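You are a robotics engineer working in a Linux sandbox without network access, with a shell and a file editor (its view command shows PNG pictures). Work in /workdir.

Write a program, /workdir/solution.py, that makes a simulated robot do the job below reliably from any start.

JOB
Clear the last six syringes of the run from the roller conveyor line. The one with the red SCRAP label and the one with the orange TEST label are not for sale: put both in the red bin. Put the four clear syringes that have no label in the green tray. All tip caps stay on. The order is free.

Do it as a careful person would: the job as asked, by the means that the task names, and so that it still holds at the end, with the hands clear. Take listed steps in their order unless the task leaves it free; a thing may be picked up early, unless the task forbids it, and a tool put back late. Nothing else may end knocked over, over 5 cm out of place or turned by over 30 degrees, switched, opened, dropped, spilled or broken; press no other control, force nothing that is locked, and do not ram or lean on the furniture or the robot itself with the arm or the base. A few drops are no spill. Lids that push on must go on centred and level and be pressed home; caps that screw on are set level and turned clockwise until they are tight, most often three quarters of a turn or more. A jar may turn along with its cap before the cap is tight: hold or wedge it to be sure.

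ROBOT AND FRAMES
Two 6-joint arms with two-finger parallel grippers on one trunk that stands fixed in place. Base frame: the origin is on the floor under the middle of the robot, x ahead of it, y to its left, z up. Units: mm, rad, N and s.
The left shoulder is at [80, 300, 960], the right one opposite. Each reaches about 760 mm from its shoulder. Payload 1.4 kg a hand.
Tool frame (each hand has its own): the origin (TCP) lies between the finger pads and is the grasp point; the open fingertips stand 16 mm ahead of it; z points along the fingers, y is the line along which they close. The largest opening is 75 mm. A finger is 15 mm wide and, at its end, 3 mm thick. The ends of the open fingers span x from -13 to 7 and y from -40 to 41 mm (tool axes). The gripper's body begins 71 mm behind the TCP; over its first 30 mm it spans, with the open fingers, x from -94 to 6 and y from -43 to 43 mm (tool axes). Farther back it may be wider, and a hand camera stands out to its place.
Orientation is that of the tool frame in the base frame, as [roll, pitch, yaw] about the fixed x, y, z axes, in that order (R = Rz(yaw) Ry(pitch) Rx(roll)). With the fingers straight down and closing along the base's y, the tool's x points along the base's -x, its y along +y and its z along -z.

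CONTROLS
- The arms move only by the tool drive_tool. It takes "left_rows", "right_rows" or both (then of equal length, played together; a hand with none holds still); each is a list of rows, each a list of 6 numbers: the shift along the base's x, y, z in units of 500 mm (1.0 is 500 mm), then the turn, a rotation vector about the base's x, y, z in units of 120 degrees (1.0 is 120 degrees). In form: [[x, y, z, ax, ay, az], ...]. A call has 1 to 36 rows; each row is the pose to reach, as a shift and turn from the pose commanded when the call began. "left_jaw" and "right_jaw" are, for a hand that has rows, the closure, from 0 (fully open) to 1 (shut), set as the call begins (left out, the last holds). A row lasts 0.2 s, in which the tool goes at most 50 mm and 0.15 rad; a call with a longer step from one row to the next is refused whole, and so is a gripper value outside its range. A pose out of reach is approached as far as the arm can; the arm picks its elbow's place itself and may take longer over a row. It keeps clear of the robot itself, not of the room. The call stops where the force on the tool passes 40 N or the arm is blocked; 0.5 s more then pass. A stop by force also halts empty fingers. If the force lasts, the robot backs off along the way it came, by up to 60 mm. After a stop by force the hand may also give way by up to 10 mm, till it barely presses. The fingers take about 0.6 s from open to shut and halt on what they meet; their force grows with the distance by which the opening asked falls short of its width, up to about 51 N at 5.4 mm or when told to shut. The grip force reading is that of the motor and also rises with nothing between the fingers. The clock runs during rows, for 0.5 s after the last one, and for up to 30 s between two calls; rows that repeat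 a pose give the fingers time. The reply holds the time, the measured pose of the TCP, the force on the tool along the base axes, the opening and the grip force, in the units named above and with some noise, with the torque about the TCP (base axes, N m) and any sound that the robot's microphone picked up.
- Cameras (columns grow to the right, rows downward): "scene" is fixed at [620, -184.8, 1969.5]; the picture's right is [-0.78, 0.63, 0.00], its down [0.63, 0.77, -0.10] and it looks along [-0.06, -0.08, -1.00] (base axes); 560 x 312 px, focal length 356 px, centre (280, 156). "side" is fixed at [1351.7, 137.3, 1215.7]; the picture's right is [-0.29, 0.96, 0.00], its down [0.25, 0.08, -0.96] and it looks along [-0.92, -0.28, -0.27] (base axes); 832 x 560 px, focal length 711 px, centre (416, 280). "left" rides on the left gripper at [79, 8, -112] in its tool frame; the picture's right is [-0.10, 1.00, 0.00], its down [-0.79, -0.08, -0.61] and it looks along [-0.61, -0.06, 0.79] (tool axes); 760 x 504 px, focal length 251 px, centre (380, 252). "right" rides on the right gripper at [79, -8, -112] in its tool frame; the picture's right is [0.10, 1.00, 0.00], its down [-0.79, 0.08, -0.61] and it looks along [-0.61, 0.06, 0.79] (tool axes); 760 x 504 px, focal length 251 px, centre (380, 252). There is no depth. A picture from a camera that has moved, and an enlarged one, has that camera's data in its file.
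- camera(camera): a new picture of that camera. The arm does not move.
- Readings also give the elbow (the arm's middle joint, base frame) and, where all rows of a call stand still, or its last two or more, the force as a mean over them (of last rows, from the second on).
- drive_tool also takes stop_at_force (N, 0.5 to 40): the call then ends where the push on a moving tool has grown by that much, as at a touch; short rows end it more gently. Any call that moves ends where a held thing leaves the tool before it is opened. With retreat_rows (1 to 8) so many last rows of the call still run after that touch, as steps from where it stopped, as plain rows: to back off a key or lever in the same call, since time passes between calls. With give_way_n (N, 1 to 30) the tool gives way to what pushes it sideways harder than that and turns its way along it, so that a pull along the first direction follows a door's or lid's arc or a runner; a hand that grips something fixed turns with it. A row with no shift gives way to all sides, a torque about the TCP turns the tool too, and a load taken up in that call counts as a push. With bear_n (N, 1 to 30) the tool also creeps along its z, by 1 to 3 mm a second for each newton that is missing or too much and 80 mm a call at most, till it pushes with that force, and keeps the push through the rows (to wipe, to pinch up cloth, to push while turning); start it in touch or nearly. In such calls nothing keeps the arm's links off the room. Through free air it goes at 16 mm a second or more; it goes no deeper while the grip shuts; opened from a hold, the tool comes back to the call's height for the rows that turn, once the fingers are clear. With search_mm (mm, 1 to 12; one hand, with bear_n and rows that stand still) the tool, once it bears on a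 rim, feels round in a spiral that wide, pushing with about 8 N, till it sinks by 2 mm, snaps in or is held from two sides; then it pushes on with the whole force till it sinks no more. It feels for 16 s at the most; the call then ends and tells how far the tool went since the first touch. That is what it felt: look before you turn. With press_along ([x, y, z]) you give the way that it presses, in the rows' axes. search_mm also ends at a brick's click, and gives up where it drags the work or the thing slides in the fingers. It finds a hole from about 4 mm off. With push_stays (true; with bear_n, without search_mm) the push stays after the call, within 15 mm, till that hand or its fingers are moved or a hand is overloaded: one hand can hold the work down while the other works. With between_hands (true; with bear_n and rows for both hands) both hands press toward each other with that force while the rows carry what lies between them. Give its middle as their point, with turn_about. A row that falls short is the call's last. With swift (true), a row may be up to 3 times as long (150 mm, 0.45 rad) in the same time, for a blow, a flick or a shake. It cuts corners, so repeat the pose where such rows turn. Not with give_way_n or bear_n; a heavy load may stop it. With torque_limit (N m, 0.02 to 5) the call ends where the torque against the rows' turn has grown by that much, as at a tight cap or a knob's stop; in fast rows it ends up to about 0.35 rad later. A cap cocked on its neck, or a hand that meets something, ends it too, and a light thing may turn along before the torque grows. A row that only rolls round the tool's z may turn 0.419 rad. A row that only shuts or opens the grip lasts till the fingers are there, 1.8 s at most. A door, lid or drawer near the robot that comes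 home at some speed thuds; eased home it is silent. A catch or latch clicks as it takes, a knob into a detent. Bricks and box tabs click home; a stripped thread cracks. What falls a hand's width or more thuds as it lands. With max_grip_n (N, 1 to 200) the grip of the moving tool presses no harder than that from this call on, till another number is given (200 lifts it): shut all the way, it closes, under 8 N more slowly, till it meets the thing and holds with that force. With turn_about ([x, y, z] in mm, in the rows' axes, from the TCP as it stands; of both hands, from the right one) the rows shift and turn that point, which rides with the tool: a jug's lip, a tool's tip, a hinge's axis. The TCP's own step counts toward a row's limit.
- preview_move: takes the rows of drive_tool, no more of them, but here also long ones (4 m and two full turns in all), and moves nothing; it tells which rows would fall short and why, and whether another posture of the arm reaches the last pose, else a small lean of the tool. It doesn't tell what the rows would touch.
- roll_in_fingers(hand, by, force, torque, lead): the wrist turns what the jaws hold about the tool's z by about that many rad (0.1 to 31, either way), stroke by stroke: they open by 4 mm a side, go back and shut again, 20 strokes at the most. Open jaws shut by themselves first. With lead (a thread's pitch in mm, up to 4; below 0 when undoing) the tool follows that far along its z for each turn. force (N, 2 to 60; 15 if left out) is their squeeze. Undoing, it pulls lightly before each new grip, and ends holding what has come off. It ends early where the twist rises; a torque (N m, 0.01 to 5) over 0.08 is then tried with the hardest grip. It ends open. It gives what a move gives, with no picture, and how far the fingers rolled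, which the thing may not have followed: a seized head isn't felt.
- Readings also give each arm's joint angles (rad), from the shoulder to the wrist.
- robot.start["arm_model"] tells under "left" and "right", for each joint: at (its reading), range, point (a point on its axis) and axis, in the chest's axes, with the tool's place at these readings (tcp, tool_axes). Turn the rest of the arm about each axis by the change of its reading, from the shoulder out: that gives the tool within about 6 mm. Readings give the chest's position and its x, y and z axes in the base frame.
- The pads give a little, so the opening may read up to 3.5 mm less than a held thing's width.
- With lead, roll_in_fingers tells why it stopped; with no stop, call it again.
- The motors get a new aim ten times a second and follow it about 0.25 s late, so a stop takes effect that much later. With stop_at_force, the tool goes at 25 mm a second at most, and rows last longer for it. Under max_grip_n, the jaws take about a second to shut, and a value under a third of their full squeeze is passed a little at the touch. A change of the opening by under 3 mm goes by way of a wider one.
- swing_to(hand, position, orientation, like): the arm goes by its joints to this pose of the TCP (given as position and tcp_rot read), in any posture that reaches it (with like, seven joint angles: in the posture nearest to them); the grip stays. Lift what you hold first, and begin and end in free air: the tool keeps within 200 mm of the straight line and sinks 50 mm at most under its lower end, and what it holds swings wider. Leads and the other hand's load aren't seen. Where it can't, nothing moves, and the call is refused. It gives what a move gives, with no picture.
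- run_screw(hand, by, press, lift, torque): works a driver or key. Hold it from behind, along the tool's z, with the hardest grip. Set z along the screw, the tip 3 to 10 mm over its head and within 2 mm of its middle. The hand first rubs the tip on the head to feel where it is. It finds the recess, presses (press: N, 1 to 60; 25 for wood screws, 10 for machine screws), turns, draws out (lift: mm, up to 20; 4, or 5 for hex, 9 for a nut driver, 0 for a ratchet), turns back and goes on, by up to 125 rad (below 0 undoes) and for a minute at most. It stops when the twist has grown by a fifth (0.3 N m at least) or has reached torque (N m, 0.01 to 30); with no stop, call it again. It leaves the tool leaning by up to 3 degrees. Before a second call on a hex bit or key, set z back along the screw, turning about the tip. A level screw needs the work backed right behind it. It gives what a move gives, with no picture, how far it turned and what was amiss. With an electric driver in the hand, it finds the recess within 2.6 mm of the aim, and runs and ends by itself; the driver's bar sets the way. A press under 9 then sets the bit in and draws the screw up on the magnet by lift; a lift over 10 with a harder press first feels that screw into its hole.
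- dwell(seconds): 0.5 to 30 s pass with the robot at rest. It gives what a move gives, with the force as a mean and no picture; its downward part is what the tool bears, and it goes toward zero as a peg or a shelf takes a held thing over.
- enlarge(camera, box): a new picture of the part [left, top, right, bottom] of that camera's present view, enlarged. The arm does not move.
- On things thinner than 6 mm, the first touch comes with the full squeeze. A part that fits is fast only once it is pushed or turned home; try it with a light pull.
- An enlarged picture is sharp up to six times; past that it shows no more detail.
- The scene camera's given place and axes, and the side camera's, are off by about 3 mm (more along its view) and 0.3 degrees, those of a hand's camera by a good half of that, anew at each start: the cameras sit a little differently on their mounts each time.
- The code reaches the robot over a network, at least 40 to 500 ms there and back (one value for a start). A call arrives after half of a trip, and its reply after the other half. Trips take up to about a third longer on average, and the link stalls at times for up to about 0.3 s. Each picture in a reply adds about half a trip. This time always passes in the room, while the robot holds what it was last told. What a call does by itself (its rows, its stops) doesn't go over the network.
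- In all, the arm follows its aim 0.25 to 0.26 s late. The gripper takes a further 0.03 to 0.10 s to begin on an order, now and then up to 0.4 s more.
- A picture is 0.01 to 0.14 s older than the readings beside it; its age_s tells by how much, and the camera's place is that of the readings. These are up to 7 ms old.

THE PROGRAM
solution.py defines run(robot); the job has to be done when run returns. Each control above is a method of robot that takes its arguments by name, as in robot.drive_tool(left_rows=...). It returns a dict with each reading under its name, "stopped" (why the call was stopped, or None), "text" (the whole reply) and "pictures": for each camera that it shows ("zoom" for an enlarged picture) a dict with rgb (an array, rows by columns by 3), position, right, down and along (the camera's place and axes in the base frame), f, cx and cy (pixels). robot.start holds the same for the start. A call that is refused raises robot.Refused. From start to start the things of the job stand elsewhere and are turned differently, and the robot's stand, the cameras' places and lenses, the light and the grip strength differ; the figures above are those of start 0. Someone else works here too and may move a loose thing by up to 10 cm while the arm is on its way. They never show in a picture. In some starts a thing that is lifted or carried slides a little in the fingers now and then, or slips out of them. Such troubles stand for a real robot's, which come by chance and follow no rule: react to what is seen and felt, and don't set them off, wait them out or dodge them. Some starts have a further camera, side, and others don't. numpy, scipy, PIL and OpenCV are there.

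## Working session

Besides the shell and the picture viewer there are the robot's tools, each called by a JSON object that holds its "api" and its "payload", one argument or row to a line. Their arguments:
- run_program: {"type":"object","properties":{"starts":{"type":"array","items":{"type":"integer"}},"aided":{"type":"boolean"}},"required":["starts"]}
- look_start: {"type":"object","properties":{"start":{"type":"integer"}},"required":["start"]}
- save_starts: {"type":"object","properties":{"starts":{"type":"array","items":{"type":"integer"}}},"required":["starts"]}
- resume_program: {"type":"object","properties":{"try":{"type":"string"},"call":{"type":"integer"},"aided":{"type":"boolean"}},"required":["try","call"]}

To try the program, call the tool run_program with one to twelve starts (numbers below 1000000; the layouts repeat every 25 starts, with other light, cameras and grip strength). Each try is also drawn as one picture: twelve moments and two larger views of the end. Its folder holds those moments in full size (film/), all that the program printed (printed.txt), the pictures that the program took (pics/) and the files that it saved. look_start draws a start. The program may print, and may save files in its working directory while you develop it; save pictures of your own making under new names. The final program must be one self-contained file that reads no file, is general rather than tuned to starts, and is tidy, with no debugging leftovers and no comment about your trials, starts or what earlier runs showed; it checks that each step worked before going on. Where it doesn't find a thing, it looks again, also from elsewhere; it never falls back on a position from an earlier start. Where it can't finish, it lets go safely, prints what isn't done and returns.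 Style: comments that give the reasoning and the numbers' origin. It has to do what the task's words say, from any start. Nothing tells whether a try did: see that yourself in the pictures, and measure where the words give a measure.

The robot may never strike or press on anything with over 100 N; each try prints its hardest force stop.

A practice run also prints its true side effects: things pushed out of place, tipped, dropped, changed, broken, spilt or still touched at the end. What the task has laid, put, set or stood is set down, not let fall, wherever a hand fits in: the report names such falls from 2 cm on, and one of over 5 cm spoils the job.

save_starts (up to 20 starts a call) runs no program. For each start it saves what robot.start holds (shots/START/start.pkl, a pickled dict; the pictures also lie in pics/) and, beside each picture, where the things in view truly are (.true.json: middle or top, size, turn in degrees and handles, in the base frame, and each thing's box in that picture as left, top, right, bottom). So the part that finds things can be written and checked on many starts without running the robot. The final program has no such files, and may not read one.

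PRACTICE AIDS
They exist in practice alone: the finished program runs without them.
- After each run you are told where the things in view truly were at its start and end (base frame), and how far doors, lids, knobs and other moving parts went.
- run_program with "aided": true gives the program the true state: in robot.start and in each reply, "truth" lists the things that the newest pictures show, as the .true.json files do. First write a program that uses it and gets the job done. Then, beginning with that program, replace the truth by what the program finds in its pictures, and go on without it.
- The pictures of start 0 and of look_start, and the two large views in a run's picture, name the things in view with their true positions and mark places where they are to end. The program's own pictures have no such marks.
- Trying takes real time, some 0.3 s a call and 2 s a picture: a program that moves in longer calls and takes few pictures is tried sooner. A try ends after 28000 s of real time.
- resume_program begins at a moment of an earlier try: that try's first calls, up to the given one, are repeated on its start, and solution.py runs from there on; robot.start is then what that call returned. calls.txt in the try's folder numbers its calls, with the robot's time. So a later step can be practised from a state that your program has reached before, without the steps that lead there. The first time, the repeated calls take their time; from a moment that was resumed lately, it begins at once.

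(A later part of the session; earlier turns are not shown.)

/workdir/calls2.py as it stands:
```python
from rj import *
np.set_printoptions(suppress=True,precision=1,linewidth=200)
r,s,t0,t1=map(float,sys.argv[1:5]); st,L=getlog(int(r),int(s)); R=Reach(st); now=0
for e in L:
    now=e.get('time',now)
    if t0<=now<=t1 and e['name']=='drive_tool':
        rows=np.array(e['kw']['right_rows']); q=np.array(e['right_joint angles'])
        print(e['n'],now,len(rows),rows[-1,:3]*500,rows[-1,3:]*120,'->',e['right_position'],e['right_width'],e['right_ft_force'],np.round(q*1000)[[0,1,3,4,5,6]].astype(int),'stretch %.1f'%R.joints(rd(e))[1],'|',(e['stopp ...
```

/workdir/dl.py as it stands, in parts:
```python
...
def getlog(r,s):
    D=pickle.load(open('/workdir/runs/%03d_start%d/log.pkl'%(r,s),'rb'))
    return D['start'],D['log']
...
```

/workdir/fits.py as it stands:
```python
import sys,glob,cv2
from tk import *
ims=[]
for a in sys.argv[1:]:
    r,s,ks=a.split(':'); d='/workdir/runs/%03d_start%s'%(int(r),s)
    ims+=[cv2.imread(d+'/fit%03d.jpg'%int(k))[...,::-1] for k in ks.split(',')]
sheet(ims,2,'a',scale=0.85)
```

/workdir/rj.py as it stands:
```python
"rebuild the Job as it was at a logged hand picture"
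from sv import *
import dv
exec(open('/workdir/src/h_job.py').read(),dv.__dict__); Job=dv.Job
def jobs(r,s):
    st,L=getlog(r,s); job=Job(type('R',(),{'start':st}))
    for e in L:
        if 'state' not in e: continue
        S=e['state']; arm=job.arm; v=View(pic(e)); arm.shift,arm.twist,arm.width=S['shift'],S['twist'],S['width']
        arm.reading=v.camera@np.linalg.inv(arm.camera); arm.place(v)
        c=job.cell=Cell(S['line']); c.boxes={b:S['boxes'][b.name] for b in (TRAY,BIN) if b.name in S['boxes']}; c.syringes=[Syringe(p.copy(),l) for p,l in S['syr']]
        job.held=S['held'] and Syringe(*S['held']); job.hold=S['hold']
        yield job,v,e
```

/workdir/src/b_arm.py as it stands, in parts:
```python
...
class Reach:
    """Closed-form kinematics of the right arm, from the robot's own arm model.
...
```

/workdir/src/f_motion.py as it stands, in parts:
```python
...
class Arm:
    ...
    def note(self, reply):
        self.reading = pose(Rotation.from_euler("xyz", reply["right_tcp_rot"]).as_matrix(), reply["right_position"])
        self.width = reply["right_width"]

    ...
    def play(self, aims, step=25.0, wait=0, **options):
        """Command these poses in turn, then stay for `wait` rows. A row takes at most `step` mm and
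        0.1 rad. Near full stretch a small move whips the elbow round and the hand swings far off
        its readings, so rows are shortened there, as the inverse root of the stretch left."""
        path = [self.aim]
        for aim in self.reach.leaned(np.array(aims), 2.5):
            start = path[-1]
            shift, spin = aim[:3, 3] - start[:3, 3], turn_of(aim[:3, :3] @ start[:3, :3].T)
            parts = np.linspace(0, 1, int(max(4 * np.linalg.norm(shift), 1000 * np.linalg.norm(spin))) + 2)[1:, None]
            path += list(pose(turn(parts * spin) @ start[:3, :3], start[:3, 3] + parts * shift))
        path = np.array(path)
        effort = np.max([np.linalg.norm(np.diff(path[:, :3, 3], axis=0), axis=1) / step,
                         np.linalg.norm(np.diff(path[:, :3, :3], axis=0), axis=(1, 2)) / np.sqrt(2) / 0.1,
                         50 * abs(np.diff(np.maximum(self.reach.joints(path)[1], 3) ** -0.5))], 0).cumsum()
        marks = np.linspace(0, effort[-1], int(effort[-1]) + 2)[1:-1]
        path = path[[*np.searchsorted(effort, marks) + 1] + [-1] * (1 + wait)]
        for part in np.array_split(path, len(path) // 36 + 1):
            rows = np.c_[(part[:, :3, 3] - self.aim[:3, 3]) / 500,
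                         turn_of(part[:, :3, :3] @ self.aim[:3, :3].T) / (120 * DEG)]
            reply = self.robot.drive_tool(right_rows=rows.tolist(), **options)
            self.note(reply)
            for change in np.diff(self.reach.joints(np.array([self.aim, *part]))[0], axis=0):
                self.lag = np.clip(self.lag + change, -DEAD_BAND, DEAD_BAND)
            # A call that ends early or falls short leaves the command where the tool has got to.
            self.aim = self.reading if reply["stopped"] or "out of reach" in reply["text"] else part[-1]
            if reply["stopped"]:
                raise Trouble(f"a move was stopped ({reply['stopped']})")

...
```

{"api": "run_program", "payload": {
  "starts": [1,25,3,5,7,10,11,13,20,22],
  "aided": true
}}

```text
start 1: the program ran to its end; ended at 403 s after 246 calls; force stops 0; side effects: none; picture: runs/020_start1/film.png
truly, at the start (base frame, mm): syringe middle [521.0, -568.0, 890.0], turned 0.0 degrees; syringe tray middle [636.0, -345.0, 870.0], turned 179.0 degrees; syringe middle [394.0, -567.0, 890.0], turned 0.0 degrees; syringe middle [331.0, -566.0, 890.0], turned 0.0 degrees; syringe middle [267.0, -567.0, 890.0], turned 0.0 degrees; test syringe middle [458.0, -563.0, 890.0], turned 180.0 degrees; reject bin middle [635.0, -175.0, 897.0], turned 90.0 degrees; scrap syringe middle [204.0, -563.0, 890.0], turned 180.0 degrees; syringe plunger middle [204.0, -584.0, 890.0], slid to -0.0 (shut 0.0, open 66.0); tip cap middle [203.0, -497.0, 890.0], turned 180.0 degrees; syringe plunger middle [267.0, -588.0, 890.0], slid to 0.0 (shut 0.0, open 66.0); tip cap middle [267.0, -501.0, 891.0], turned 0.0 degrees; syringe plunger middle [331.0, -587.0, 890.0], slid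 to 0.0 (shut 0.0, open 66.0); tip cap middle [331.0, -500.0, 891.0], turned 0.0 degrees; roller chain middle [346.0, -560.0, 879.0], slid to -0.0 (shut -4.0, open 36.0); syringe plunger middle [394.0, -588.0, 890.0], slid to -0.0 (shut 0.0, open 66.0)
truly, at the end (base frame, mm): syringe middle [590.0, -329.0, 875.0], turned 178.0 degrees; syringe tray middle [636.0, -345.0, 870.0], turned 179.0 degrees; syringe middle [651.0, -334.0, 875.0], turned 171.0 degrees; syringe middle [619.0, -351.0, 875.0], turned -2.0 degrees; syringe middle [691.0, -343.0, 875.0], turned 177.0 degrees; test syringe middle [648.0, -170.0, 875.0], turned -88.0 degrees; reject bin middle [635.0, -175.0, 897.0], turned 90.0 degrees; scrap syringe middle [647.0, -135.0, 875.0], turned -89.0 degrees; tip cap middle [581.0, -135.0, 872.0], turned -89.0 degrees; tip cap middle [582.0, -169.0, 872.0], turned -88.0 degrees; syringe plunger middle [591.0, -308.0, 876.0], slid to 0.0 (shut 0.0, open 66.0)
truly, parts that move: syringe plunger slides from 0 (shut) to 66 (open) mm: -0 at the start, -0 to -0 on the way, 0 at the end; roller chain slides from -4 (shut) to 36 (open) mm: -0 at the start, -0 to -0 on the way, -0 at the end; conveyor emergency stop slides from 0 (shut) to 8 (open) mm: 0 at the start, 0 to 0 on the way, 0 at the end; speed dial turns from 0 (shut) to 100 (open) degrees: 50 at the start, 50 to 50 on the way, 50 at the end
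232.9 CALL 143 None heard: thud
Backing off, since dev drop.
Backing off, since dev drop.
Done: 4 of 4 syringes seen in the green tray.
Done: 2 of 2 syringes seen in the red bin.

start 25: the program ran to its end; ended at 789 s after 597 calls; force stops 0; side effects: none; picture: runs/020_start25/film.png
truly, at the start (base frame, mm): syringe middle [770.0, -316.0, 890.0], turned 45.0 degrees; syringe tray middle [683.0, -89.0, 872.0], turned 115.0 degrees; syringe middle [680.0, -405.0, 890.0], turned 45.0 degrees; syringe middle [634.0, -450.0, 890.0], turned 45.0 degrees; syringe middle [589.0, -495.0, 890.0], turned 45.0 degrees; test syringe middle [722.0, -357.0, 890.0], turned -135.0 degrees; reject bin middle [573.0, 42.0, 897.0], turned 135.0 degrees; scrap syringe middle [542.0, -537.0, 890.0], turned -135.0 degrees; sponge middle [530.0, 219.0, 876.0]; tip cap middle [543.0, -448.0, 891.0], turned 45.0 degrees; tip cap middle [495.0, -490.0, 890.0], turned -135.0 degrees; tip cap middle [587.0, -403.0, 891.0], turned 45.0 degrees; tip cap middle [633.0, -359.0, 891.0], turned 45.0 degrees; roller chain middle [641.0, -434.0, 879.0], slid to -0.0 (shut -4.0, open 36.0); tip cap middle [675.0, -311.0, 890.0], turned -135.0 degrees; syringe plunger middle [604.0, -510.0, 890.0], slid to 0.0 (shut 0.0, open 66.0)
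truly, at the end (base frame, mm): syringe middle [673.0, -23.0, 875.0], turned 120.0 degrees; syringe tray middle [681.0, -77.0, 870.0], turned 114.0 degrees; syringe middle [687.0, -53.0, 875.0], turned 109.0 degrees; syringe middle [699.0, -80.0, 875.0], turned -66.0 degrees; syringe middle [712.0, -124.0, 875.0], turned 116.0 degrees; test syringe middle [439.0, -659.0, 891.0], turned -135.0 degrees; reject bin middle [573.0, 42.0, 897.0], turned 135.0 degrees; scrap syringe middle [588.0, 49.0, 875.0], turned -39.0 degrees; sponge middle [530.0, 219.0, 876.0]; syringe plunger middle [601.0, 65.0, 876.0], slid to 0.0 (shut 0.0, open 66.0); tip cap middle [547.0, -3.0, 872.0], turned -39.0 degrees; kitchen scale middle [746.0, 350.0, 869.0], turned 135.0 degrees; tip cap middle [614.0, -52.0, 872.0], turned 120.0 degrees; syringe plunger middle [692.0, -14.0, 876.0], slid to 0.0 (shut 0.0, open 66.0); batch card middle [760.0, 60.0, 860.0], turned 139.0 degrees; tip cap middle [626.0, -78.0, 872.0], turned 109.0 degrees
truly, parts that move: roller chain slides from -4 (shut) to 36 (open) mm: -0 at the start, -0 to -0 on the way, -0 at the end; syringe plunger slides from 0 (shut) to 66 (open) mm: 0 at the start, 0 to 0 on the way, 0 at the end; conveyor emergency stop slides from 0 (shut) to 8 (open) mm: 0 at the start, 0 to 0 on the way, 0 at the end
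Backing off, since dev drop.
Backing off, since dev drop.
Backing off, since the syringe is not between the fingers.
Backing off, since the red bin does not look as expected.
Backing off, since the red bin does not look as expected.
Backing off, since the red bin does not look as expected.
Backing off, since the red bin does not look as expected.
Backing off, since the red bin does not look as expected.
Backing off, since the red bin does not look as expected.
Backing off, since the red bin does not look as expected.
Backing off, since the red bin does not look as expected.
Backing off, since the red bin does not look as expected.
Done: 4 of 4 syringes seen in the green tray.
NOT DONE: 1 of 2 syringes seen in the red bin.

start 3: the program ran to its end; ended at 414 s after 255 calls; force stops 0; side effects: none; picture: runs/020_start3/film.png
truly, at the start (base frame, mm): syringe middle [521.0, -568.0, 890.0], turned 0.0 degrees; syringe tray middle [622.0, -354.0, 872.0], turned -80.0 degrees; syringe middle [394.0, -567.0, 890.0], turned 0.0 degrees; syringe middle [331.0, -566.0, 890.0], turned 0.0 degrees; syringe middle [267.0, -567.0, 890.0], turned 0.0 degrees; test syringe middle [458.0, -563.0, 890.0], turned 180.0 degrees; reject bin middle [614.0, -161.0, 897.0], turned -86.0 degrees; scrap syringe middle [204.0, -563.0, 890.0], turned 180.0 degrees; tip cap middle [203.0, -497.0, 890.0], turned 180.0 degrees; syringe plunger middle [204.0, -584.0, 890.0], slid to -0.0 (shut 0.0, open 66.0); tip cap middle [267.0, -501.0, 891.0], turned 0.0 degrees; syringe plunger middle [267.0, -588.0, 890.0], slid to 0.0 (shut 0.0, open 66.0); tip cap middle [331.0, -500.0, 891.0], turned 0.0 degrees; syringe plunger middle [331.0, -587.0, 890.0], slid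 to 0.0 (shut 0.0, open 66.0); roller chain middle [346.0, -560.0, 879.0], slid to -0.0 (shut -4.0, open 36.0); tip cap middle [394.0, -501.0, 891.0], turned 0.0 degrees
truly, at the end (base frame, mm): syringe middle [629.0, -330.0, 876.0], turned 23.0 degrees; syringe tray middle [624.0, -354.0, 872.0], turned -80.0 degrees; syringe middle [636.0, -363.0, 877.0], turned 96.0 degrees; syringe middle [641.0, -397.0, 877.0], turned 100.0 degrees; syringe middle [623.0, -300.0, 875.0], turned 100.0 degrees; test syringe middle [623.0, -156.0, 875.0], turned -88.0 degrees; reject bin middle [613.0, -164.0, 897.0], turned -85.0 degrees; scrap syringe middle [627.0, -190.0, 875.0], turned -87.0 degrees; tip cap middle [558.0, -162.0, 872.0], turned -88.0 degrees; tip cap middle [561.0, -195.0, 872.0], turned -87.0 degrees; tip cap middle [558.0, -312.0, 873.0], turned 100.0 degrees; tip cap middle [564.0, -341.0, 874.0], turned 22.0 degrees
truly, parts that move: syringe plunger slides from 0 (shut) to 66 (open) mm: -0 at the start, -0 to -0 on the way, 0 at the end; roller chain slides from -4 (shut) to 36 (open) mm: -0 at the start, -0 to -0 on the way, -0 at the end; speed dial turns from 0 (shut) to 100 (open) degrees: 50 at the start, 50 to 50 on the way, 50 at the end; conveyor emergency stop slides from 0 (shut) to 8 (open) mm: 0 at the start, 0 to 0 on the way, 0 at the end
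Backing off, since dev drop.
Backing off, since dev drop.
Done: 4 of 4 syringes seen in the green tray.
Done: 2 of 2 syringes seen in the red bin.

start 5: the program ran to its end; ended at 291 s after 221 calls; force stops 0; side effects: none; picture: runs/020_start5/film.png
truly, at the start (base frame, mm): syringe middle [521.0, -568.0, 890.0], turned 0.0 degrees; syringe tray middle [608.0, -349.0, 870.0], turned -97.0 degrees; syringe middle [394.0, -567.0, 890.0], turned 0.0 degrees; syringe middle [331.0, -566.0, 890.0], turned 0.0 degrees; syringe middle [267.0, -567.0, 890.0], turned 0.0 degrees; test syringe middle [458.0, -563.0, 890.0], turned 180.0 degrees; reject bin middle [635.0, -175.0, 897.0], turned 90.0 degrees; scrap syringe middle [204.0, -563.0, 890.0], turned 180.0 degrees; syringe plunger middle [204.0, -584.0, 890.0], slid to -0.0 (shut 0.0, open 66.0); tip cap middle [203.0, -497.0, 890.0], turned 180.0 degrees; syringe plunger middle [267.0, -588.0, 890.0], slid to 0.0 (shut 0.0, open 66.0); tip cap middle [267.0, -501.0, 891.0], turned 0.0 degrees; syringe plunger middle [331.0, -587.0, 890.0], slid to 0.0 (shut 0.0, open 66.0); tip cap middle [331.0, -500.0, 891.0], turned 0.0 degrees; roller chain middle [346.0, -560.0, 879.0], slid to -0.0 (shut -4.0, open 36.0); syringe plunger middle [394.0, -588.0, 890.0], slid to -0.0 (shut 0.0, open 66.0)
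truly, at the end (base frame, mm): syringe middle [616.0, -432.0, 878.0], turned 159.0 degrees; syringe tray middle [608.0, -348.0, 870.0], turned -97.0 degrees; syringe middle [616.0, -367.0, 875.0], turned 82.0 degrees; syringe middle [621.0, -330.0, 875.0], turned 81.0 degrees; syringe middle [610.0, -396.0, 875.0], turned 84.0 degrees; test syringe middle [649.0, -175.0, 875.0], turned -90.0 degrees; reject bin middle [635.0, -175.0, 897.0], turned 90.0 degrees; scrap syringe middle [651.0, -136.0, 875.0], turned -90.0 degrees; tip cap middle [585.0, -135.0, 872.0], turned -90.0 degrees; tip cap middle [583.0, -174.0, 872.0], turned -90.0 degrees; tip cap middle [556.0, -322.0, 872.0], turned 81.0 degrees; tip cap middle [550.0, -359.0, 872.0], turned 82.0 degrees
truly, parts that move: syringe plunger slides from 0 (shut) to 66 (open) mm: -0 at the start, -0 to -0 on the way, 0 at the end; roller chain slides from -4 (shut) to 36 (open) mm: -0 at the start, -0 to -0 on the way, -0 at the end; conveyor emergency stop slides from 0 (shut) to 8 (open) mm: 0 at the start, 0 to 0 on the way, 0 at the end; speed dial turns from 0 (shut) to 100 (open) degrees: 50 at the start, 50 to 50 on the way, 50 at the end
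Backing off, since dev drop.
Backing off, since dev drop.
NOT DONE: 3 of 4 syringes seen in the green tray.
Done: 2 of 2 syringes seen in the red bin.

start 7: the program ran to its end; ended at 331 s after 255 calls; force stops 0; side effects: none; picture: runs/020_start7/film.png
truly, at the start (base frame, mm): syringe middle [471.0, -568.0, 890.0], turned 0.0 degrees; syringe tray middle [585.0, -330.0, 870.0], turned 90.0 degrees; syringe middle [344.0, -567.0, 890.0], turned 0.0 degrees; syringe middle [281.0, -566.0, 890.0], turned 0.0 degrees; syringe middle [217.0, -567.0, 890.0], turned 0.0 degrees; test syringe middle [408.0, -563.0, 890.0], turned 180.0 degrees; reject bin middle [567.0, -170.0, 897.0], turned 98.0 degrees; scrap syringe middle [154.0, -563.0, 890.0], turned 180.0 degrees; tip cap middle [153.0, -497.0, 890.0], turned 180.0 degrees; syringe plunger middle [154.0, -584.0, 890.0], slid to -0.0 (shut 0.0, open 66.0); tip cap middle [217.0, -501.0, 891.0], turned 0.0 degrees; syringe plunger middle [217.0, -588.0, 890.0], slid to 0.0 (shut 0.0, open 66.0); tip cap middle [281.0, -500.0, 891.0], turned 0.0 degrees; syringe plunger middle [281.0, -587.0, 890.0], slid to 0.0 (shut 0.0, open 66.0); roller chain middle [296.0, -560.0, 879.0], slid to -0.0 (shut -4.0, open 36.0); tip cap middle [344.0, -501.0, 891.0], turned 0.0 degrees
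truly, at the end (base frame, mm): syringe middle [595.0, -379.0, 875.0], turned 91.0 degrees; syringe tray middle [585.0, -330.0, 870.0], turned 90.0 degrees; syringe middle [597.0, -346.0, 875.0], turned 88.0 degrees; syringe middle [594.0, -318.0, 875.0], turned 87.0 degrees; syringe middle [594.0, -280.0, 875.0], turned 92.0 degrees; test syringe middle [575.0, -151.0, 875.0], turned 70.0 degrees; reject bin middle [567.0, -170.0, 897.0], turned 98.0 degrees; scrap syringe middle [580.0, -179.0, 875.0], turned -82.0 degrees; tip cap middle [510.0, -164.0, 872.0], turned 70.0 degrees; tip cap middle [515.0, -190.0, 872.0], turned -82.0 degrees; tip cap middle [528.0, -280.0, 872.0], turned 92.0 degrees; tip cap middle [528.0, -317.0, 872.0], turned 87.0 degrees; syringe plunger middle [595.0, -147.0, 876.0], slid to -0.0 (shut 0.0, open 66.0); syringe plunger middle [601.0, -176.0, 876.0], slid to -0.0 (shut 0.0, open 66.0); tip cap middle [531.0, -346.0, 872.0], turned 88.0 degrees; sponge middle [680.0, -20.0, 876.0]
truly, parts that move: syringe plunger slides from 0 (shut) to 66 (open) mm: -0 at the start, -0 to -0 on the way, -0 at the end; roller chain slides from -4 (shut) to 36 (open) mm: -0 at the start, -0 to -0 on the way, -0 at the end; speed dial turns from 0 (shut) to 100 (open) degrees: 50 at the start, 50 to 50 on the way, 50 at the end; conveyor emergency stop slides from 0 (shut) to 8 (open) mm: 0 at the start, 0 to 0 on the way, 0 at the end
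Backing off, since dev drop.
Backing off, since dev drop.
Done: 4 of 4 syringes seen in the green tray.
Done: 2 of 2 syringes seen in the red bin.

start 10: the program ran to its end; ended at 452 s after 329 calls; force stops 0; side effects: none; picture: runs/020_start10/film.png
truly, at the start (base frame, mm): syringe middle [521.0, -568.0, 890.0], turned 0.0 degrees; syringe tray middle [621.0, -348.0, 872.0], turned -178.0 degrees; syringe middle [394.0, -567.0, 890.0], turned 0.0 degrees; syringe middle [331.0, -566.0, 890.0], turned 0.0 degrees; syringe middle [267.0, -567.0, 890.0], turned 0.0 degrees; test syringe middle [458.0, -563.0, 890.0], turned 180.0 degrees; reject bin middle [626.0, -175.0, 897.0], turned -91.0 degrees; scrap syringe middle [204.0, -563.0, 890.0], turned 180.0 degrees; tip cap middle [203.0, -497.0, 890.0], turned 180.0 degrees; syringe plunger middle [204.0, -584.0, 890.0], slid to -0.0 (shut 0.0, open 66.0); tip cap middle [267.0, -501.0, 891.0], turned 0.0 degrees; syringe plunger middle [267.0, -588.0, 890.0], slid to 0.0 (shut 0.0, open 66.0); tip cap middle [331.0, -500.0, 891.0], turned 0.0 degrees; syringe plunger middle [331.0, -587.0, 890.0], slid to 0.0 (shut 0.0, open 66.0); roller chain middle [346.0, -560.0, 879.0], slid to -0.0 (shut -4.0, open 36.0); tip cap middle [394.0, -501.0, 891.0], turned 0.0 degrees
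truly, at the end (base frame, mm): syringe middle [568.0, -348.0, 877.0], turned 11.0 degrees; syringe tray middle [624.0, -346.0, 872.0], turned -177.0 degrees; syringe middle [607.0, -333.0, 876.0], turned 177.0 degrees; syringe middle [646.0, -334.0, 876.0], turned 180.0 degrees; syringe middle [673.0, -351.0, 877.0], turned 11.0 degrees; test syringe middle [637.0, -155.0, 875.0], turned -91.0 degrees; reject bin middle [626.0, -175.0, 897.0], turned -91.0 degrees; scrap syringe middle [637.0, -196.0, 875.0], turned -91.0 degrees; tip cap middle [571.0, -155.0, 872.0], turned -91.0 degrees; tip cap middle [571.0, -196.0, 872.0], turned -91.0 degrees; tip cap middle [564.0, -283.0, 873.0], turned 11.0 degrees
truly, parts that move: syringe plunger slides from 0 (shut) to 66 (open) mm: -0 at the start, -0 to -0 on the way, 0 at the end; roller chain slides from -4 (shut) to 36 (open) mm: -0 at the start, -0 to -0 on the way, -0 at the end; conveyor emergency stop slides from 0 (shut) to 8 (open) mm: 0 at the start, 0 to 0 on the way, 0 at the end; speed dial turns from 0 (shut) to 100 (open) degrees: 50 at the start, 50 to 50 on the way, 50 at the end
Backing off, since dev drop.
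 78.5 CALL 54 None heard: thud
Backing off, since dev drop.
Backing off, since the syringe sits askew in the fingers.
Backing off, since the syringe sits askew in the fingers.
Backing off, since the syringe sits askew in the fingers.
Done: 4 of 4 syringes seen in the green tray.
Done: 2 of 2 syringes seen in the red bin.

start 11: the program ran to its end; ended at 343 s after 238 calls; force stops 0; side effects: none; picture: runs/020_start11/film.png
truly, at the start (base frame, mm): syringe middle [471.0, -618.0, 890.0], turned 0.0 degrees; syringe tray middle [576.0, -397.0, 870.0], turned -81.0 degrees; syringe middle [344.0, -617.0, 890.0], turned 0.0 degrees; syringe middle [281.0, -616.0, 890.0], turned 0.0 degrees; syringe middle [217.0, -617.0, 890.0], turned 0.0 degrees; test syringe middle [408.0, -613.0, 890.0], turned 180.0 degrees; reject bin middle [533.0, -199.0, 897.0], turned 5.0 degrees; scrap syringe middle [154.0, -613.0, 890.0], turned 180.0 degrees; tip cap middle [153.0, -547.0, 890.0], turned 180.0 degrees; tip cap middle [217.0, -551.0, 891.0], turned 0.0 degrees; syringe plunger middle [154.0, -634.0, 890.0], slid to -0.0 (shut 0.0, open 66.0); syringe plunger middle [217.0, -638.0, 890.0], slid to 0.0 (shut 0.0, open 66.0); tip cap middle [281.0, -550.0, 891.0], turned 0.0 degrees; syringe plunger middle [281.0, -637.0, 890.0], slid to 0.0 (shut 0.0, open 66.0); roller chain middle [296.0, -610.0, 879.0], slid to -0.0 (shut -4.0, open 36.0); tip cap middle [344.0, -551.0, 891.0], turned 0.0 degrees
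truly, at the end (base frame, mm): syringe middle [587.0, -407.0, 875.0], turned 108.0 degrees; syringe tray middle [574.0, -389.0, 870.0], turned -81.0 degrees; syringe middle [578.0, -341.0, 875.0], turned 100.0 degrees; syringe middle [580.0, -375.0, 875.0], turned 96.0 degrees; syringe middle [591.0, -435.0, 875.0], turned 101.0 degrees; test syringe middle [563.0, -183.0, 875.0], turned 6.0 degrees; reject bin middle [533.0, -199.0, 897.0], turned 5.0 degrees; scrap syringe middle [527.0, -186.0, 875.0], turned -178.0 degrees; syringe plunger middle [524.0, -165.0, 876.0], slid to -0.0 (shut 0.0, open 66.0); syringe plunger middle [561.0, -162.0, 876.0], slid to -0.0 (shut 0.0, open 66.0); tip cap middle [535.0, -251.0, 872.0], turned -178.0 degrees; tip cap middle [569.0, -249.0, 872.0], turned 6.0 degrees; tip cap middle [513.0, -355.0, 872.0], turned 100.0 degrees; tip cap middle [515.0, -385.0, 872.0], turned 96.0 degrees
truly, parts that move: syringe plunger slides from 0 (shut) to 66 (open) mm: -0 at the start, -0 to -0 on the way, -0 at the end; roller chain slides from -4 (shut) to 36 (open) mm: -0 at the start, -0 to -0 on the way, -0 at the end; conveyor emergency stop slides from 0 (shut) to 8 (open) mm: 0 at the start, 0 to 0 on the way, 0 at the end; speed dial turns from 0 (shut) to 100 (open) degrees: 50 at the start, 50 to 50 on the way, 50 at the end
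Backing off, since dev drop.
Backing off, since dev drop.
Done: 4 of 4 syringes seen in the green tray.
Done: 2 of 2 syringes seen in the red bin.

start 13: the program ran to its end; ended at 816 s after 666 calls; force stops 0; side effects: syringe on the floor; syringe/cap on the floor; picture: runs/020_start13/film.png
truly, at the start (base frame, mm): syringe middle [770.0, -316.0, 890.0], turned 45.0 degrees; syringe tray middle [659.0, -92.0, 870.0], turned 135.0 degrees; syringe middle [680.0, -405.0, 890.0], turned 45.0 degrees; syringe middle [634.0, -450.0, 890.0], turned 45.0 degrees; syringe middle [589.0, -495.0, 890.0], turned 45.0 degrees; test syringe middle [722.0, -357.0, 890.0], turned -135.0 degrees; reject bin middle [497.0, 47.0, 897.0], turned -145.0 degrees; scrap syringe middle [542.0, -537.0, 890.0], turned -135.0 degrees; sponge middle [530.0, 219.0, 876.0]; tip cap middle [543.0, -448.0, 891.0], turned 45.0 degrees; tip cap middle [495.0, -490.0, 890.0], turned -135.0 degrees; tip cap middle [587.0, -403.0, 891.0], turned 45.0 degrees; tip cap middle [633.0, -359.0, 891.0], turned 45.0 degrees; tip cap middle [675.0, -311.0, 890.0], turned -135.0 degrees; roller chain middle [641.0, -434.0, 879.0], slid to -0.0 (shut -4.0, open 36.0); syringe plunger middle [604.0, -510.0, 890.0], slid to 0.0 (shut 0.0, open 66.0)
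truly, at the end (base frame, mm): syringe middle [676.0, -96.0, 875.0], turned 133.0 degrees; syringe tray middle [659.0, -92.0, 870.0], turned 135.0 degrees; syringe middle [538.0, -79.0, 11.0], turned 20.0 degrees; syringe middle [634.0, -49.0, 875.0], turned 132.0 degrees; syringe middle [653.0, -72.0, 875.0], turned 137.0 degrees; test syringe middle [500.0, 62.0, 875.0], turned 39.0 degrees; reject bin middle [497.0, 47.0, 897.0], turned -145.0 degrees; scrap syringe middle [521.0, 78.0, 875.0], turned 33.0 degrees; sponge middle [530.0, 219.0, 876.0]; syringe plunger middle [509.0, 95.0, 876.0], slid to 0.0 (shut 0.0, open 66.0); syringe plunger middle [488.0, 79.0, 876.0], slid to 0.0 (shut 0.0, open 66.0); tip cap middle [558.0, 23.0, 872.0], turned 33.0 degrees; tip cap middle [538.0, 8.0, 872.0], turned 39.0 degrees; roller chain middle [641.0, -434.0, 879.0], slid to -0.0 (shut -4.0, open 36.0); kitchen scale middle [746.0, 350.0, 869.0], turned 135.0 degrees; tip cap middle [630.0, -144.0, 872.0], turned 133.0 degrees
truly, parts that move: roller chain slides from -4 (shut) to 36 (open) mm: -0 at the start, -0 to -0 on the way, -0 at the end; syringe plunger slides from 0 (shut) to 66 (open) mm: 0 at the start, 0 to 0 on the way, 0 at the end; conveyor emergency stop slides from 0 (shut) to 8 (open) mm: 0 at the start, 0 to 0 on the way, 0 at the end; kitchen scale tare button slides from 0 (shut) to 2 (open) mm: -0 at the start, -0 to -0 on the way, -0 at the end; speed dial turns from 0 (shut) to 100 (open) degrees: 50 at the start, 50 to 50 on the way, 50 at the end
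 28.4 CALL 23 None heard: thud, thud
Backing off, since dev drop.
Backing off, since a syringe is not where it was.
Backing off, since the syringe sits askew in the fingers.
Backing off, since a syringe is not where it was.
Backing off, since dev drop.
Backing off, since a syringe is not where it was.
Backing off, since a syringe is not where it was.
Backing off, since a syringe is not where it was.
Backing off, since a syringe is not where it was.
NOT DONE: 3 of 4 syringes seen in the green tray.
Done: 2 of 2 syringes seen in the red bin.

start 20: the program ran to its end; ended at 441 s after 292 calls; force stops 0; side effects: none; picture: runs/020_start20/film.png
truly, at the start (base frame, mm): syringe middle [521.0, -568.0, 890.0], turned 0.0 degrees; syringe tray middle [625.0, -343.0, 870.0], turned 179.0 degrees; syringe middle [394.0, -567.0, 890.0], turned 0.0 degrees; syringe middle [331.0, -566.0, 890.0], turned 0.0 degrees; syringe middle [267.0, -567.0, 890.0], turned 0.0 degrees; test syringe middle [458.0, -563.0, 890.0], turned 180.0 degrees; reject bin middle [635.0, -175.0, 897.0], turned 90.0 degrees; scrap syringe middle [204.0, -563.0, 890.0], turned 180.0 degrees; tip cap middle [203.0, -497.0, 890.0], turned 180.0 degrees; syringe plunger middle [204.0, -584.0, 890.0], slid to -0.0 (shut 0.0, open 66.0); tip cap middle [267.0, -501.0, 891.0], turned 0.0 degrees; syringe plunger middle [267.0, -588.0, 890.0], slid to 0.0 (shut 0.0, open 66.0); tip cap middle [331.0, -500.0, 891.0], turned 0.0 degrees; syringe plunger middle [331.0, -587.0, 890.0], slid to 0.0 (shut 0.0, open 66.0); roller chain middle [346.0, -560.0, 879.0], slid to -0.0 (shut -4.0, open 36.0); tip cap middle [394.0, -501.0, 891.0], turned 0.0 degrees
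truly, at the end (base frame, mm): syringe middle [601.0, -438.0, 882.0], turned -48.0 degrees; syringe tray middle [625.0, -341.0, 870.0], turned 178.0 degrees; syringe middle [574.0, -326.0, 875.0], turned -3.0 degrees; syringe middle [602.0, -345.0, 875.0], turned 0.0 degrees; syringe middle [647.0, -350.0, 875.0], turned 2.0 degrees; test syringe middle [643.0, -156.0, 875.0], turned -84.0 degrees; reject bin middle [635.0, -175.0, 897.0], turned 90.0 degrees; scrap syringe middle [643.0, -194.0, 875.0], turned -79.0 degrees; tip cap middle [577.0, -159.0, 872.0], turned -84.0 degrees; tip cap middle [578.0, -207.0, 872.0], turned -79.0 degrees; syringe plunger middle [575.0, -305.0, 876.0], slid to 0.0 (shut 0.0, open 66.0)
truly, parts that move: syringe plunger slides from 0 (shut) to 66 (open) mm: -0 at the start, -0 to -0 on the way, 0 at the end; roller chain slides from -4 (shut) to 36 (open) mm: -0 at the start, -0 to -0 on the way, -0 at the end; conveyor emergency stop slides from 0 (shut) to 8 (open) mm: 0 at the start, 0 to 0 on the way, 0 at the end; speed dial turns from 0 (shut) to 100 (open) degrees: 50 at the start, 50 to 50 on the way, 50 at the end
Backing off, since dev drop.
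Backing off, since row 1 steps farther than a row can; nothing moved.
Backing off, since dev drop.
Backing off, since the syringe is not between the fingers.
Backing off, since row 1 steps farther than a row can; nothing moved.
NOT DONE: 3 of 4 syringes seen in the green tray.
Done: 2 of 2 syringes seen in the red bin.

start 22: the program ran to its end; ended at 382 s after 251 calls; force stops 0; side effects: none; picture: runs/020_start22/film.png
truly, at the start (base frame, mm): syringe middle [521.0, -568.0, 890.0], turned 0.0 degrees; syringe tray middle [600.0, -331.0, 870.0], turned -168.0 degrees; syringe middle [394.0, -567.0, 890.0], turned 0.0 degrees; syringe middle [331.0, -566.0, 890.0], turned 0.0 degrees; syringe middle [267.0, -567.0, 890.0], turned 0.0 degrees; test syringe middle [458.0, -563.0, 890.0], turned 180.0 degrees; reject bin middle [586.0, -118.0, 897.0], turned -175.0 degrees; scrap syringe middle [204.0, -563.0, 890.0], turned 180.0 degrees; tip cap middle [203.0, -497.0, 890.0], turned 180.0 degrees; syringe plunger middle [204.0, -584.0, 890.0], slid to -0.0 (shut 0.0, open 66.0); tip cap middle [267.0, -501.0, 891.0], turned 0.0 degrees; syringe plunger middle [267.0, -588.0, 890.0], slid to 0.0 (shut 0.0, open 66.0); tip cap middle [331.0, -500.0, 891.0], turned 0.0 degrees; syringe plunger middle [331.0, -587.0, 890.0], slid to 0.0 (shut 0.0, open 66.0); roller chain middle [346.0, -560.0, 879.0], slid to -0.0 (shut -4.0, open 36.0); tip cap middle [394.0, -501.0, 891.0], turned 0.0 degrees
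truly, at the end (base frame, mm): syringe middle [556.0, -349.0, 875.0], turned 13.0 degrees; syringe tray middle [600.0, -331.0, 870.0], turned -168.0 degrees; syringe middle [586.0, -323.0, 875.0], turned -174.0 degrees; syringe middle [620.0, -339.0, 875.0], turned 10.0 degrees; syringe middle [644.0, -312.0, 875.0], turned -168.0 degrees; test syringe middle [621.0, -104.0, 875.0], turned 13.0 degrees; reject bin middle [586.0, -118.0, 897.0], turned -175.0 degrees; scrap syringe middle [596.0, -103.0, 875.0], turned 17.0 degrees; tip cap middle [540.0, -285.0, 872.0], turned 13.0 degrees; syringe plunger middle [589.0, -83.0, 876.0], slid to 0.0 (shut 0.0, open 66.0); syringe plunger middle [617.0, -83.0, 876.0], slid to -0.0 (shut 0.0, open 66.0); tip cap middle [617.0, -166.0, 872.0], turned 17.0 degrees; syringe plunger middle [583.0, -303.0, 876.0], slid to 0.0 (shut 0.0, open 66.0)
truly, parts that move: syringe plunger slides from 0 (shut) to 66 (open) mm: -0 at the start, -0 to -0 on the way, 0 at the end; roller chain slides from -4 (shut) to 36 (open) mm: -0 at the start, -0 to -0 on the way, -0 at the end; conveyor emergency stop slides from 0 (shut) to 8 (open) mm: 0 at the start, 0 to 0 on the way, 0 at the end; speed dial turns from 0 (shut) to 100 (open) degrees: 50 at the start, 50 to 50 on the way, 50 at the end
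Backing off, since dev drop.
Backing off, since dev drop.
Done: 4 of 4 syringes seen in the green tray.
Done: 2 of 2 syringes seen in the red bin.
```

```bash
cd /workdir; grep -v fit_from runs/020_start25/notes.txt | awk '$1>=400 && $1<=560' | grep -v -e 'fit -' -e spot -e search_syr | cut -c1-110 | head -60;  grep -v fit_from runs/020_start20/notes.txt | grep -v -e 'fit -' -e spot -e search_syr | grep -B8 -A3 'row 1' | cut -c1-110
```

```text
401.4 release 3 [0. 0. 2.] [ -2. -47.  -0.] 156.0
410.2 survey 5 [(679.0, -72.0, 24), (571.0, 48.0, 45)]
410.2 release 20 [0.  0.  8.1] [  8. -47. -12.] 46.0
421.2  fit 123 sight* 0.64 0.01 [ 2.7  0.  -0.7] [ 0.4  0.5 -0.8]
421.2 TROUBLE the red bin does not look as expected
422.9 release 3 [0. 0. 2.] [ -2. -47.  -0.] 156.0
431.1 survey 5 [(679.0, -72.0, 24), (571.0, 48.0, 45)]
431.1 release 20 [0.  0.  8.1] [  8. -47. -12.] 46.0
442.6  fit 124 sight* 0.76 0.01 [ 3.4 -0.3 -0.6] [ 0.5  0.6 -0.7]
442.6 TROUBLE the red bin does not look as expected
444.1 release 3 [0. 0. 2.] [ -2. -47.  -0.] 156.0
452.6 survey 5 [(679.0, -72.0, 24), (571.0, 48.0, 45)]
452.6 release 3 [0. 0. 2.] [ -2. -47.  -0.] 153.0
456.1  fit 125 sight* 0.87 0.57 [0.5 1.1 0.5] [-0.2 -0.2  0. ]
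457.6 down [-0.1  0.9  1.6]
458.8 down [-0.1 -0.1  0.5]
460.0 down [ 0.4 -0.6 -0.5]
461.7 opened 24.8
469.1 survey 6 [(679.0, -72.0, 24), (571.0, 48.0, 45)]
469.1 chose 52 -22 yaw 0 roll 0 cost 16
469.1 --- [ 427. -645.  890.] True 7.5
469.1 chose 52 -22 yaw 0 roll 0 cost 16
477.3  fit 126 sight* 0.93 0.48 [ 1.9 -2.3 -3.8] [-0.2  0.2 -0.7]
477.3 grasp [ -2. -22.  -0.] 53.0 98.0
479.5  fit 131 sight* 0.91 0.75 [ 0.5 -0.6 -0. ] [0.1 0.1 0. ]
479.5  fit 132 sight_syringe* 0.85 0.47 [-0.3  0.3  0. ] [0. 0. 0.]
482.7 pressed [-0.3 -0.3 -2. ]
484.8 shut 7.2 [ 0.1 -0.2 -4.4]
486.4 release 7 [0.  0.  6.6] [ -2. -23.  -0.] 94.0
487.2  fit 133 sight* 0.96 0.65 [ 1.1 -1.2  0.7] [ 0.2 -0.1 -0. ]
488.7 down [-0.3  1.2 -1.9]
489.7 down [-0.8 -0.3 -0.9]
490.6 down [ 0.2  0.7 -2.3]
491.8 down [ 0.1 -0.6  0.5]
493.6 opened 25.2
500.3 survey 6 [(679.0, -72.0, 24), (571.0, 48.0, 45)]
500.3 chose 52 -22 yaw 0 roll 0 cost 16
500.3 --- [ 430. -648.  890.] True 7.5
500.3 chose 52 -22 yaw 0 roll 0 cost 16
508.6  fit 134 sight* 0.92 0.43 [-1.4  1.4 -0.4] [-0.2  0.  -0. ]
508.6 grasp [ -2. -22.  -0.] 53.0 94.0
510.8  fit 137 sight* 0.93 0.71 [ 0.3 -0.4 -0.1] [0.1 0.1 0. ]
510.8  fit 138 sight_syringe* 0.90 0.44 [-0.3  0.3  0. ] [0. 0. 0.]
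513.5 pressed [-0.4 -0.4 -0.9]
515.5 shut 6.9 [ 0.  -0.9 -3.2]
517.0 release 6 [0.  0.  5.4] [ -2. -23.  -0.] 94.0
517.8  fit 139 sight* 0.97 0.55 [ 1.3 -0.2  0.5] [ 0.1 -0.2  0. ]
519.1 down [-1.  -0.3  2.8]
520.5 down [1.3 0.2 0.1]
521.7 down [-1.4  0.3 -1.5]
523.5 opened 25.0
530.3 survey 6 [(679.0, -72.0, 24), (571.0, 48.0, 45)]
530.3 chose 0 -45 yaw 0 roll 0 cost 5
530.3 --- [ 428. -647.  890.] True 18.0
530.3 chose 0 -45 yaw 0 roll 0 cost 5
539.7  fit 140 sight* 0.85 0.64 [-4.3  3.1  2.6] [-0.2 -0.2  0.6]
539.7 grasp [ -2. -45.   0.] 7.0 149.0
542.1  fit 147 sight* 0.86 0.50 [-0.2 -0.7 -0.2] [0.2 0.2 0.2]
542.1  fit 148 sight_syringe* 0.89 0.21 [-0.3  0.3  0. ] [0. 0. 0.]
545.0 pressed [ 1.5 -1.3  1.3]
103.2 --- [ 591. -446.  894.] False 18.0
103.2 chose -15 -30 yaw 0 roll 0 cost 5
114.4  fit 130 sight* 0.91 0.24 [0.6 0.8 0.1] [ 0.1  0.6 -0.6]
114.4 chose -15 -30 yaw 0 roll 0 cost 2
116.3  fit 137 sight* 0.97 0.67 [ 0.6  2.4 -1.2] [-0.8  0.4 -0.3]
116.3 chose -30 -38 yaw 0 roll 0 cost 7
118.3  fit 144 sight* 0.93 0.49 [0.5 3.4 1.2] [ 0.1 -0.3 -0.3]
118.3 grasp [-164.  -39.    0.] -25.0 -142.0
125.1 TROUBLE row 1 steps farther than a row can; nothing moved
137.0 survey 6 [(624.0, -348.0, 88), (634.0, -180.0, 0)]
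137.0 chose -15 -15 yaw 0 roll 0 cost 1
137.0 --- [ 391. -561.  890.] False 18.0
--
371.1  fit 218 sight* 0.95 0.77 [ 1.6  0.8 -0.3] [ 1.1  0.7 -0.5]
371.1 grasp [-30. -37.   0.] 5.0 96.0
373.4  fit 221 sight* 0.95 0.89 [ 0.1 -0.3  0. ] [-0. -0. -0.]
373.4  fit 222 sight_syringe* 0.81 0.73 [-0.   0.6  0. ] [0. 0. 0.]
374.8  fit 223 sight* 0.95 0.85 [-0.  -0.2  0. ] [ 0. -0.  0.]
374.8  fit 224 sight_syringe* 0.81 0.73 [-0.   0.3  0. ] [0. 0. 0.]
376.1  fit 225 sight* 0.95 0.85 [-0.  -0.1  0. ] [ 0. -0. -0.]
376.1  fit 226 sight_syringe* 0.81 0.73 [0.  0.2 0. ] [0. 0. 0.]
378.4 TROUBLE row 1 steps farther than a row can; nothing moved
385.7 survey 6 [(624.0, -346.0, 88), (634.0, -180.0, 0)]
385.7 chose 0 -38 yaw 0 roll 0 cost 3
385.7 --- [ 201. -556.  890.] True 18.0
```

```bash
cd /workdir; python fits.py 20:25:123,124 20:20:137,144; python calls2.py 20 20 114 126; python calls2.py 20 20 371 380; grep -e 'fit [0-9]* sight\*' -e TROUBLE -e CALL -e '---' -e opened runs/020_start25/notes.txt | awk '$1<400' | grep -B1 -e TROUBLE -e CALL -e '---'| cut -c1-80
```

```text
73 114.4 24 [ 392.2 -336.2  -67.9] [  5.1 -11.7 -50.9] -> [604.4, -443.6, 962.3] 32.1 [-9.4, 3.4, -2.8] [-274  826  805  909 1450 -251] stretch 20.5 | 
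75 116.3 2 [-35.1   2.    0.9] [ 0.4  5.9 -5.2] -> [570.7, -440.6, 950.0] 32.1 [-6.3, 2.7, -3.5] [-276  778  894  981 1499 -194] stretch 27.5 | 
77 118.3 3 [44.6  2.1 -2.3] [ -1.1 -10.4   6.2] -> [613.1, -441.5, 954.3] 32.1 [-4.6, 1.2, -1.3] [-271  777  949  752 1438 -250] stretch 32.4 | 
79 125.1 29 [-24.4   0.4  -8.3] [-31.8  12.1  88. ] -> [599.7, -443.4, 953.2] 32.1 [-0.1, 0.0, -0.6] [ -274  1093   284  1466  1267 -1630] stretch 0.2 | 
234 371.1 27 [ -12.7 -451.8  -71.6] [  -6.6  -23.6 -139.6] -> [196.2, -357.0, 978.3] 33.8 [-0.2, 2.7, 1.9] [-316 -880 2381 1089 1721  307] stretch 268.2 | 
236 372.4 10 [   5.9 -193.7  -42.4] [ -7.2  -0.6 -52.8] -> [196.2, -357.2, 978.3] 33.8 [-0.5, 0.9, 2.1] [-318 -880 2381 1089 1723  307] stretch 268.4 | 
237 373.4 22 [   5.9 -193.5  -50.4] [ -7.1  -0.6 -52.7] -> [196.1, -357.2, 978.3] 33.8 [-0.8, 0.6, 1.8] [-318 -880 2381 1089 1723  307] stretch 268.4 | 
239 374.8 22 [   6.4 -193.   -54.6] [ -7.2  -0.7 -52.7] -> [196.1, -357.3, 978.2] 33.8 [-1.1, 2.4, 1.3] [-318 -880 2381 1089 1723  307] stretch 268.3 | 
241 376.1 22 [   6.2 -193.   -57.9] [ -7.2  -0.7 -52.7] -> [196.1, -357.3, 978.1] 33.8 [0.3, 1.8, 1.0] [-318 -880 2381 1089 1723  307] stretch 268.3 | 
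243 377.5 22 [   3.6 -189.5  -66.4] [ -6.9   0.  -52.7] -> [196.1, -357.3, 978.1] 33.8 [-1.3, 1.8, 0.9] [-318 -880 2381 1089 1723  307] stretch 268.3 | 
244 378.4 27 [  1.7 -98.6 -42.5] [ -3.6  -0.  -27.4] -> [196.0, -357.3, 978.0] 33.8 [-1.4, 1.4, 1.9] [-318 -880 2381 1089 1723  307] stretch 268.5 | 
  3.7 --- [ 671. -396.  890.] False 18.0
--
 33.7 opened 25.0
 40.0 --- [ 621. -435.  890.] False 18.0
--
 50.3  fit 22 sight* 0.85 0.40 [-0.4  0.2 -0.2] [0.1 0.2 0.1]
 59.6 CALL drop [ 631. -366.  939.]
 63.1 TROUBLE dev drop
 70.8 --- [ 669. -349.  899.] False 18.0
--
103.1 opened 24.9
110.0 --- [ 576. -480.  890.] False 18.0
--
120.2  fit 42 sight* 0.90 0.46 [-0.8 -0.1 -0. ] [-0. -0.  0.]
128.2 CALL drop [ 585. -444.  945.]
131.6 TROUBLE dev drop
140.0 --- [ 624. -438.  890.] False 18.0
--
169.6 opened 24.5
176.4 --- [ 533. -527.  890.] True 18.0
--
214.9 opened 24.9
221.7 --- [ 761. -306.  890.] False 7.5
--
237.2  fit 78 sight* 0.91 0.50 [0.4 0.2 0.1] [ 0.1  0.2 -0.1]
242.7 TROUBLE the syringe is not between the fingers
254.5 --- [ 763. -308.  890.] False 7.5
--
284.6 opened 25.3
291.6 --- [ 428. -646.  890.] False 18.0
--
323.1 opened 24.7
329.0 --- [ 713. -348.  890.] True 7.5
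--
361.7 opened 24.3
368.7 --- [ 427. -645.  890.] True 18.0
--
399.5  fit 122 sight* 0.71 0.00 [-0.1 -1.2 -0.9] [ 0.2  0.1 -0.9]
399.5 TROUBLE the red bin does not look as expected
```

View /workdir/view/a.png

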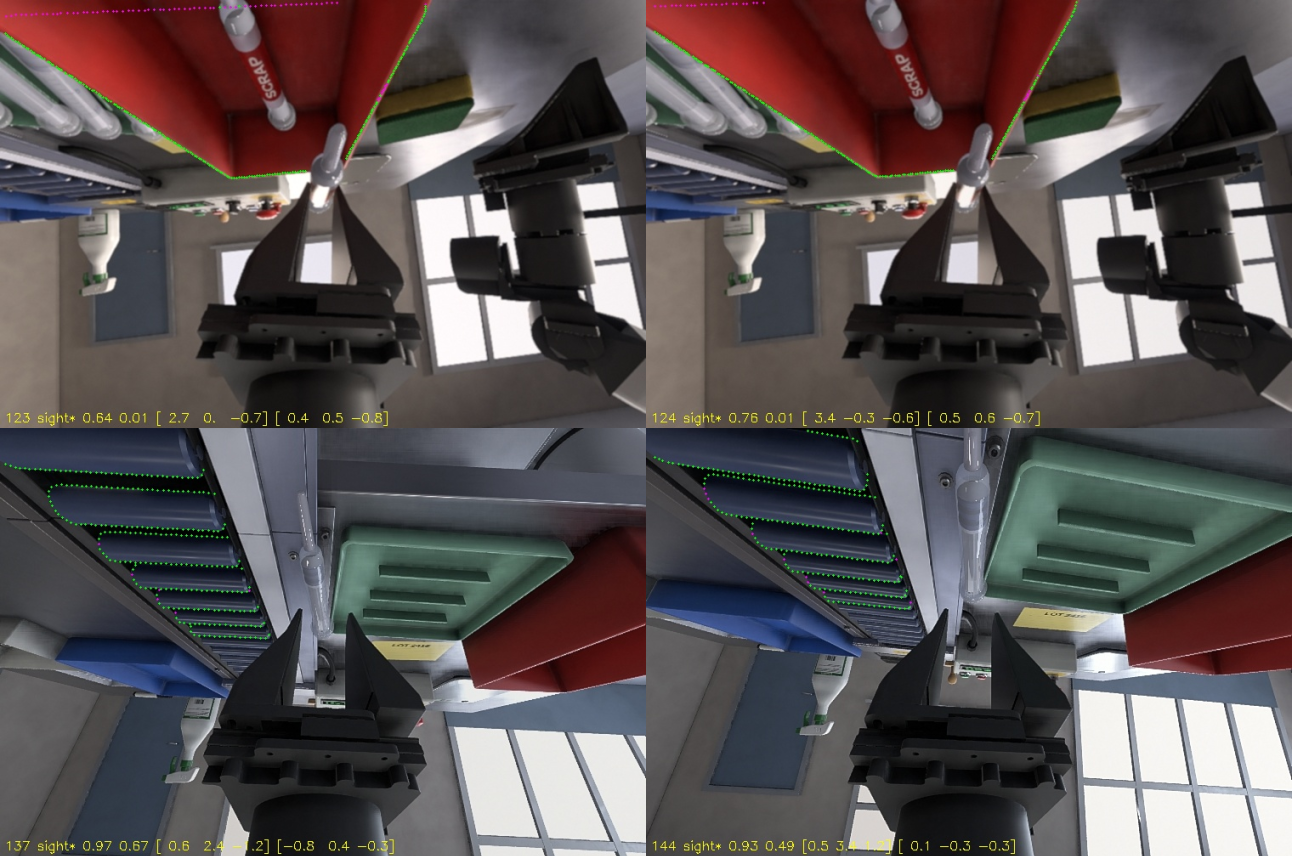

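```bash
cd /workdir; python - <<'E'
from rj import *
st,L=getlog(20,20); print([e['text'][:400] for e in L if e['n']==234]); print(Reach(st).limits)
import collections,re
C=collections.Counter()
for d in sorted(glob.glob('runs/01[5-9]_start*')+glob.glob('runs/02*_start*')):
    r,s=int(d[5:8]),int(d.split('start')[1]); st,L=getlog(r,s)
    for e in L:
        if e['name']=='drive_tool':
            t=re.sub(r'[-\d.]+','#',e['text'].split('\n')[0])[:170]; C[t]+=1
            if 'reach' in e['text'] or 'short' in e['text'] or 'clear' in e['text']: print(r,s,e['n'],e['right_position'],e['text'].split('\n')[0][:150]) if (r,s)!=(20,20) else 0
for t,n in C.most_common(12): print(n,t)
E
grep -e CALL -e '\-\-\-' -e TROUBLE runs/020_start13/notes.txt | head -5; grep -e CALL -e '\-\-\-' -e TROUBLE -e 'survey [0-9]' runs/020_start5/notes.txt
```

```text
['time: 371.1\nleft_position: [397.7, 302.1, 885.3]\nleft_tcp_rot: [3.136, 0.003, 3.14]\nleft_ft_force: [-0.2, 0.3, -0.4]\nleft_moment: [-0.01, 0.02, 0.01]\nleft_width: 75.0\nleft_finger_force: 0.1\nleft_joint angles: [-0.002, 0.466, 0.0, 1.627, 1.045, 1.576, -0.005]\nleft_elbow: [197.7, 297.3, 1195.4]\nright_position: [196.2, -357.0, 978.3]\nright_tcp_rot: [3.098, 0.567, 2.463]\nright_ft_force: [-0.2, 2.7, 1.']
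[[-2.58309  3.01942]
 [-1.53589  2.05949]
 [ 0.03491  3.05433]
 [-1.53589  1.53589]
 [ 0.03491  3.10669]
 [-2.05949  2.05949]]
18 23 395 [557.2, -468.8, 951.5] time: 704.2
18 23 396 [557.0, -469.3, 951.6] time: 705.4
18 23 397 [556.2, -469.7, 948.2] time: 706.7
6682 time: #
  3.6 --- [ 666. -400.  890.] False 18.0
 26.9 CALL drop [ 632. -218.  939.]
 28.4 CALL 23 None heard: thud, thud
 30.6 TROUBLE dev drop
 54.9 --- [497. -80. 940.] True 18.0
  4.4 survey 6 [(608.0, -350.0, 173), (635.0, -175.0, 0)]
  4.4 --- [ 519. -560.  890.] False 18.0
 27.4 CALL drop [ 590. -465.  971.]
 31.4 TROUBLE dev drop
 38.6 survey 6 [(608.0, -349.0, 173), (635.0, -175.0, 0)]
 38.6 --- [ 455. -557.  890.] True 18.0
 59.0 CALL drop [ 455. -550.  941.]
 62.9 TROUBLE dev drop
 76.5 survey 6 [(608.0, -349.0, 173), (635.0, -175.0, 0)]
 76.5 --- [ 455. -558.  890.] True 18.0
126.0 survey 6 [(608.0, -349.0, 173), (635.0, -175.0, 0)]
126.0 --- [ 392. -561.  890.] False 18.0
164.4 survey 6 [(608.0, -349.0, 173), (635.0, -175.0, 0)]
164.4 --- [ 328. -558.  890.] False 18.0
202.0 survey 6 [(608.0, -349.0, 173), (635.0, -175.0, 0)]
202.0 --- [ 265. -558.  890.] False 18.0
242.4 survey 6 [(608.0, -349.0, 173), (635.0, -175.0, 0)]
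242.4 --- [ 201. -555.  890.] True 18.0
290.2 survey 6 [(608.0, -349.0, 173), (635.0, -175.0, 0)]grep: warning: stray \ before -
grep: warning: stray \ before -
grep: warning: stray \ before -
```

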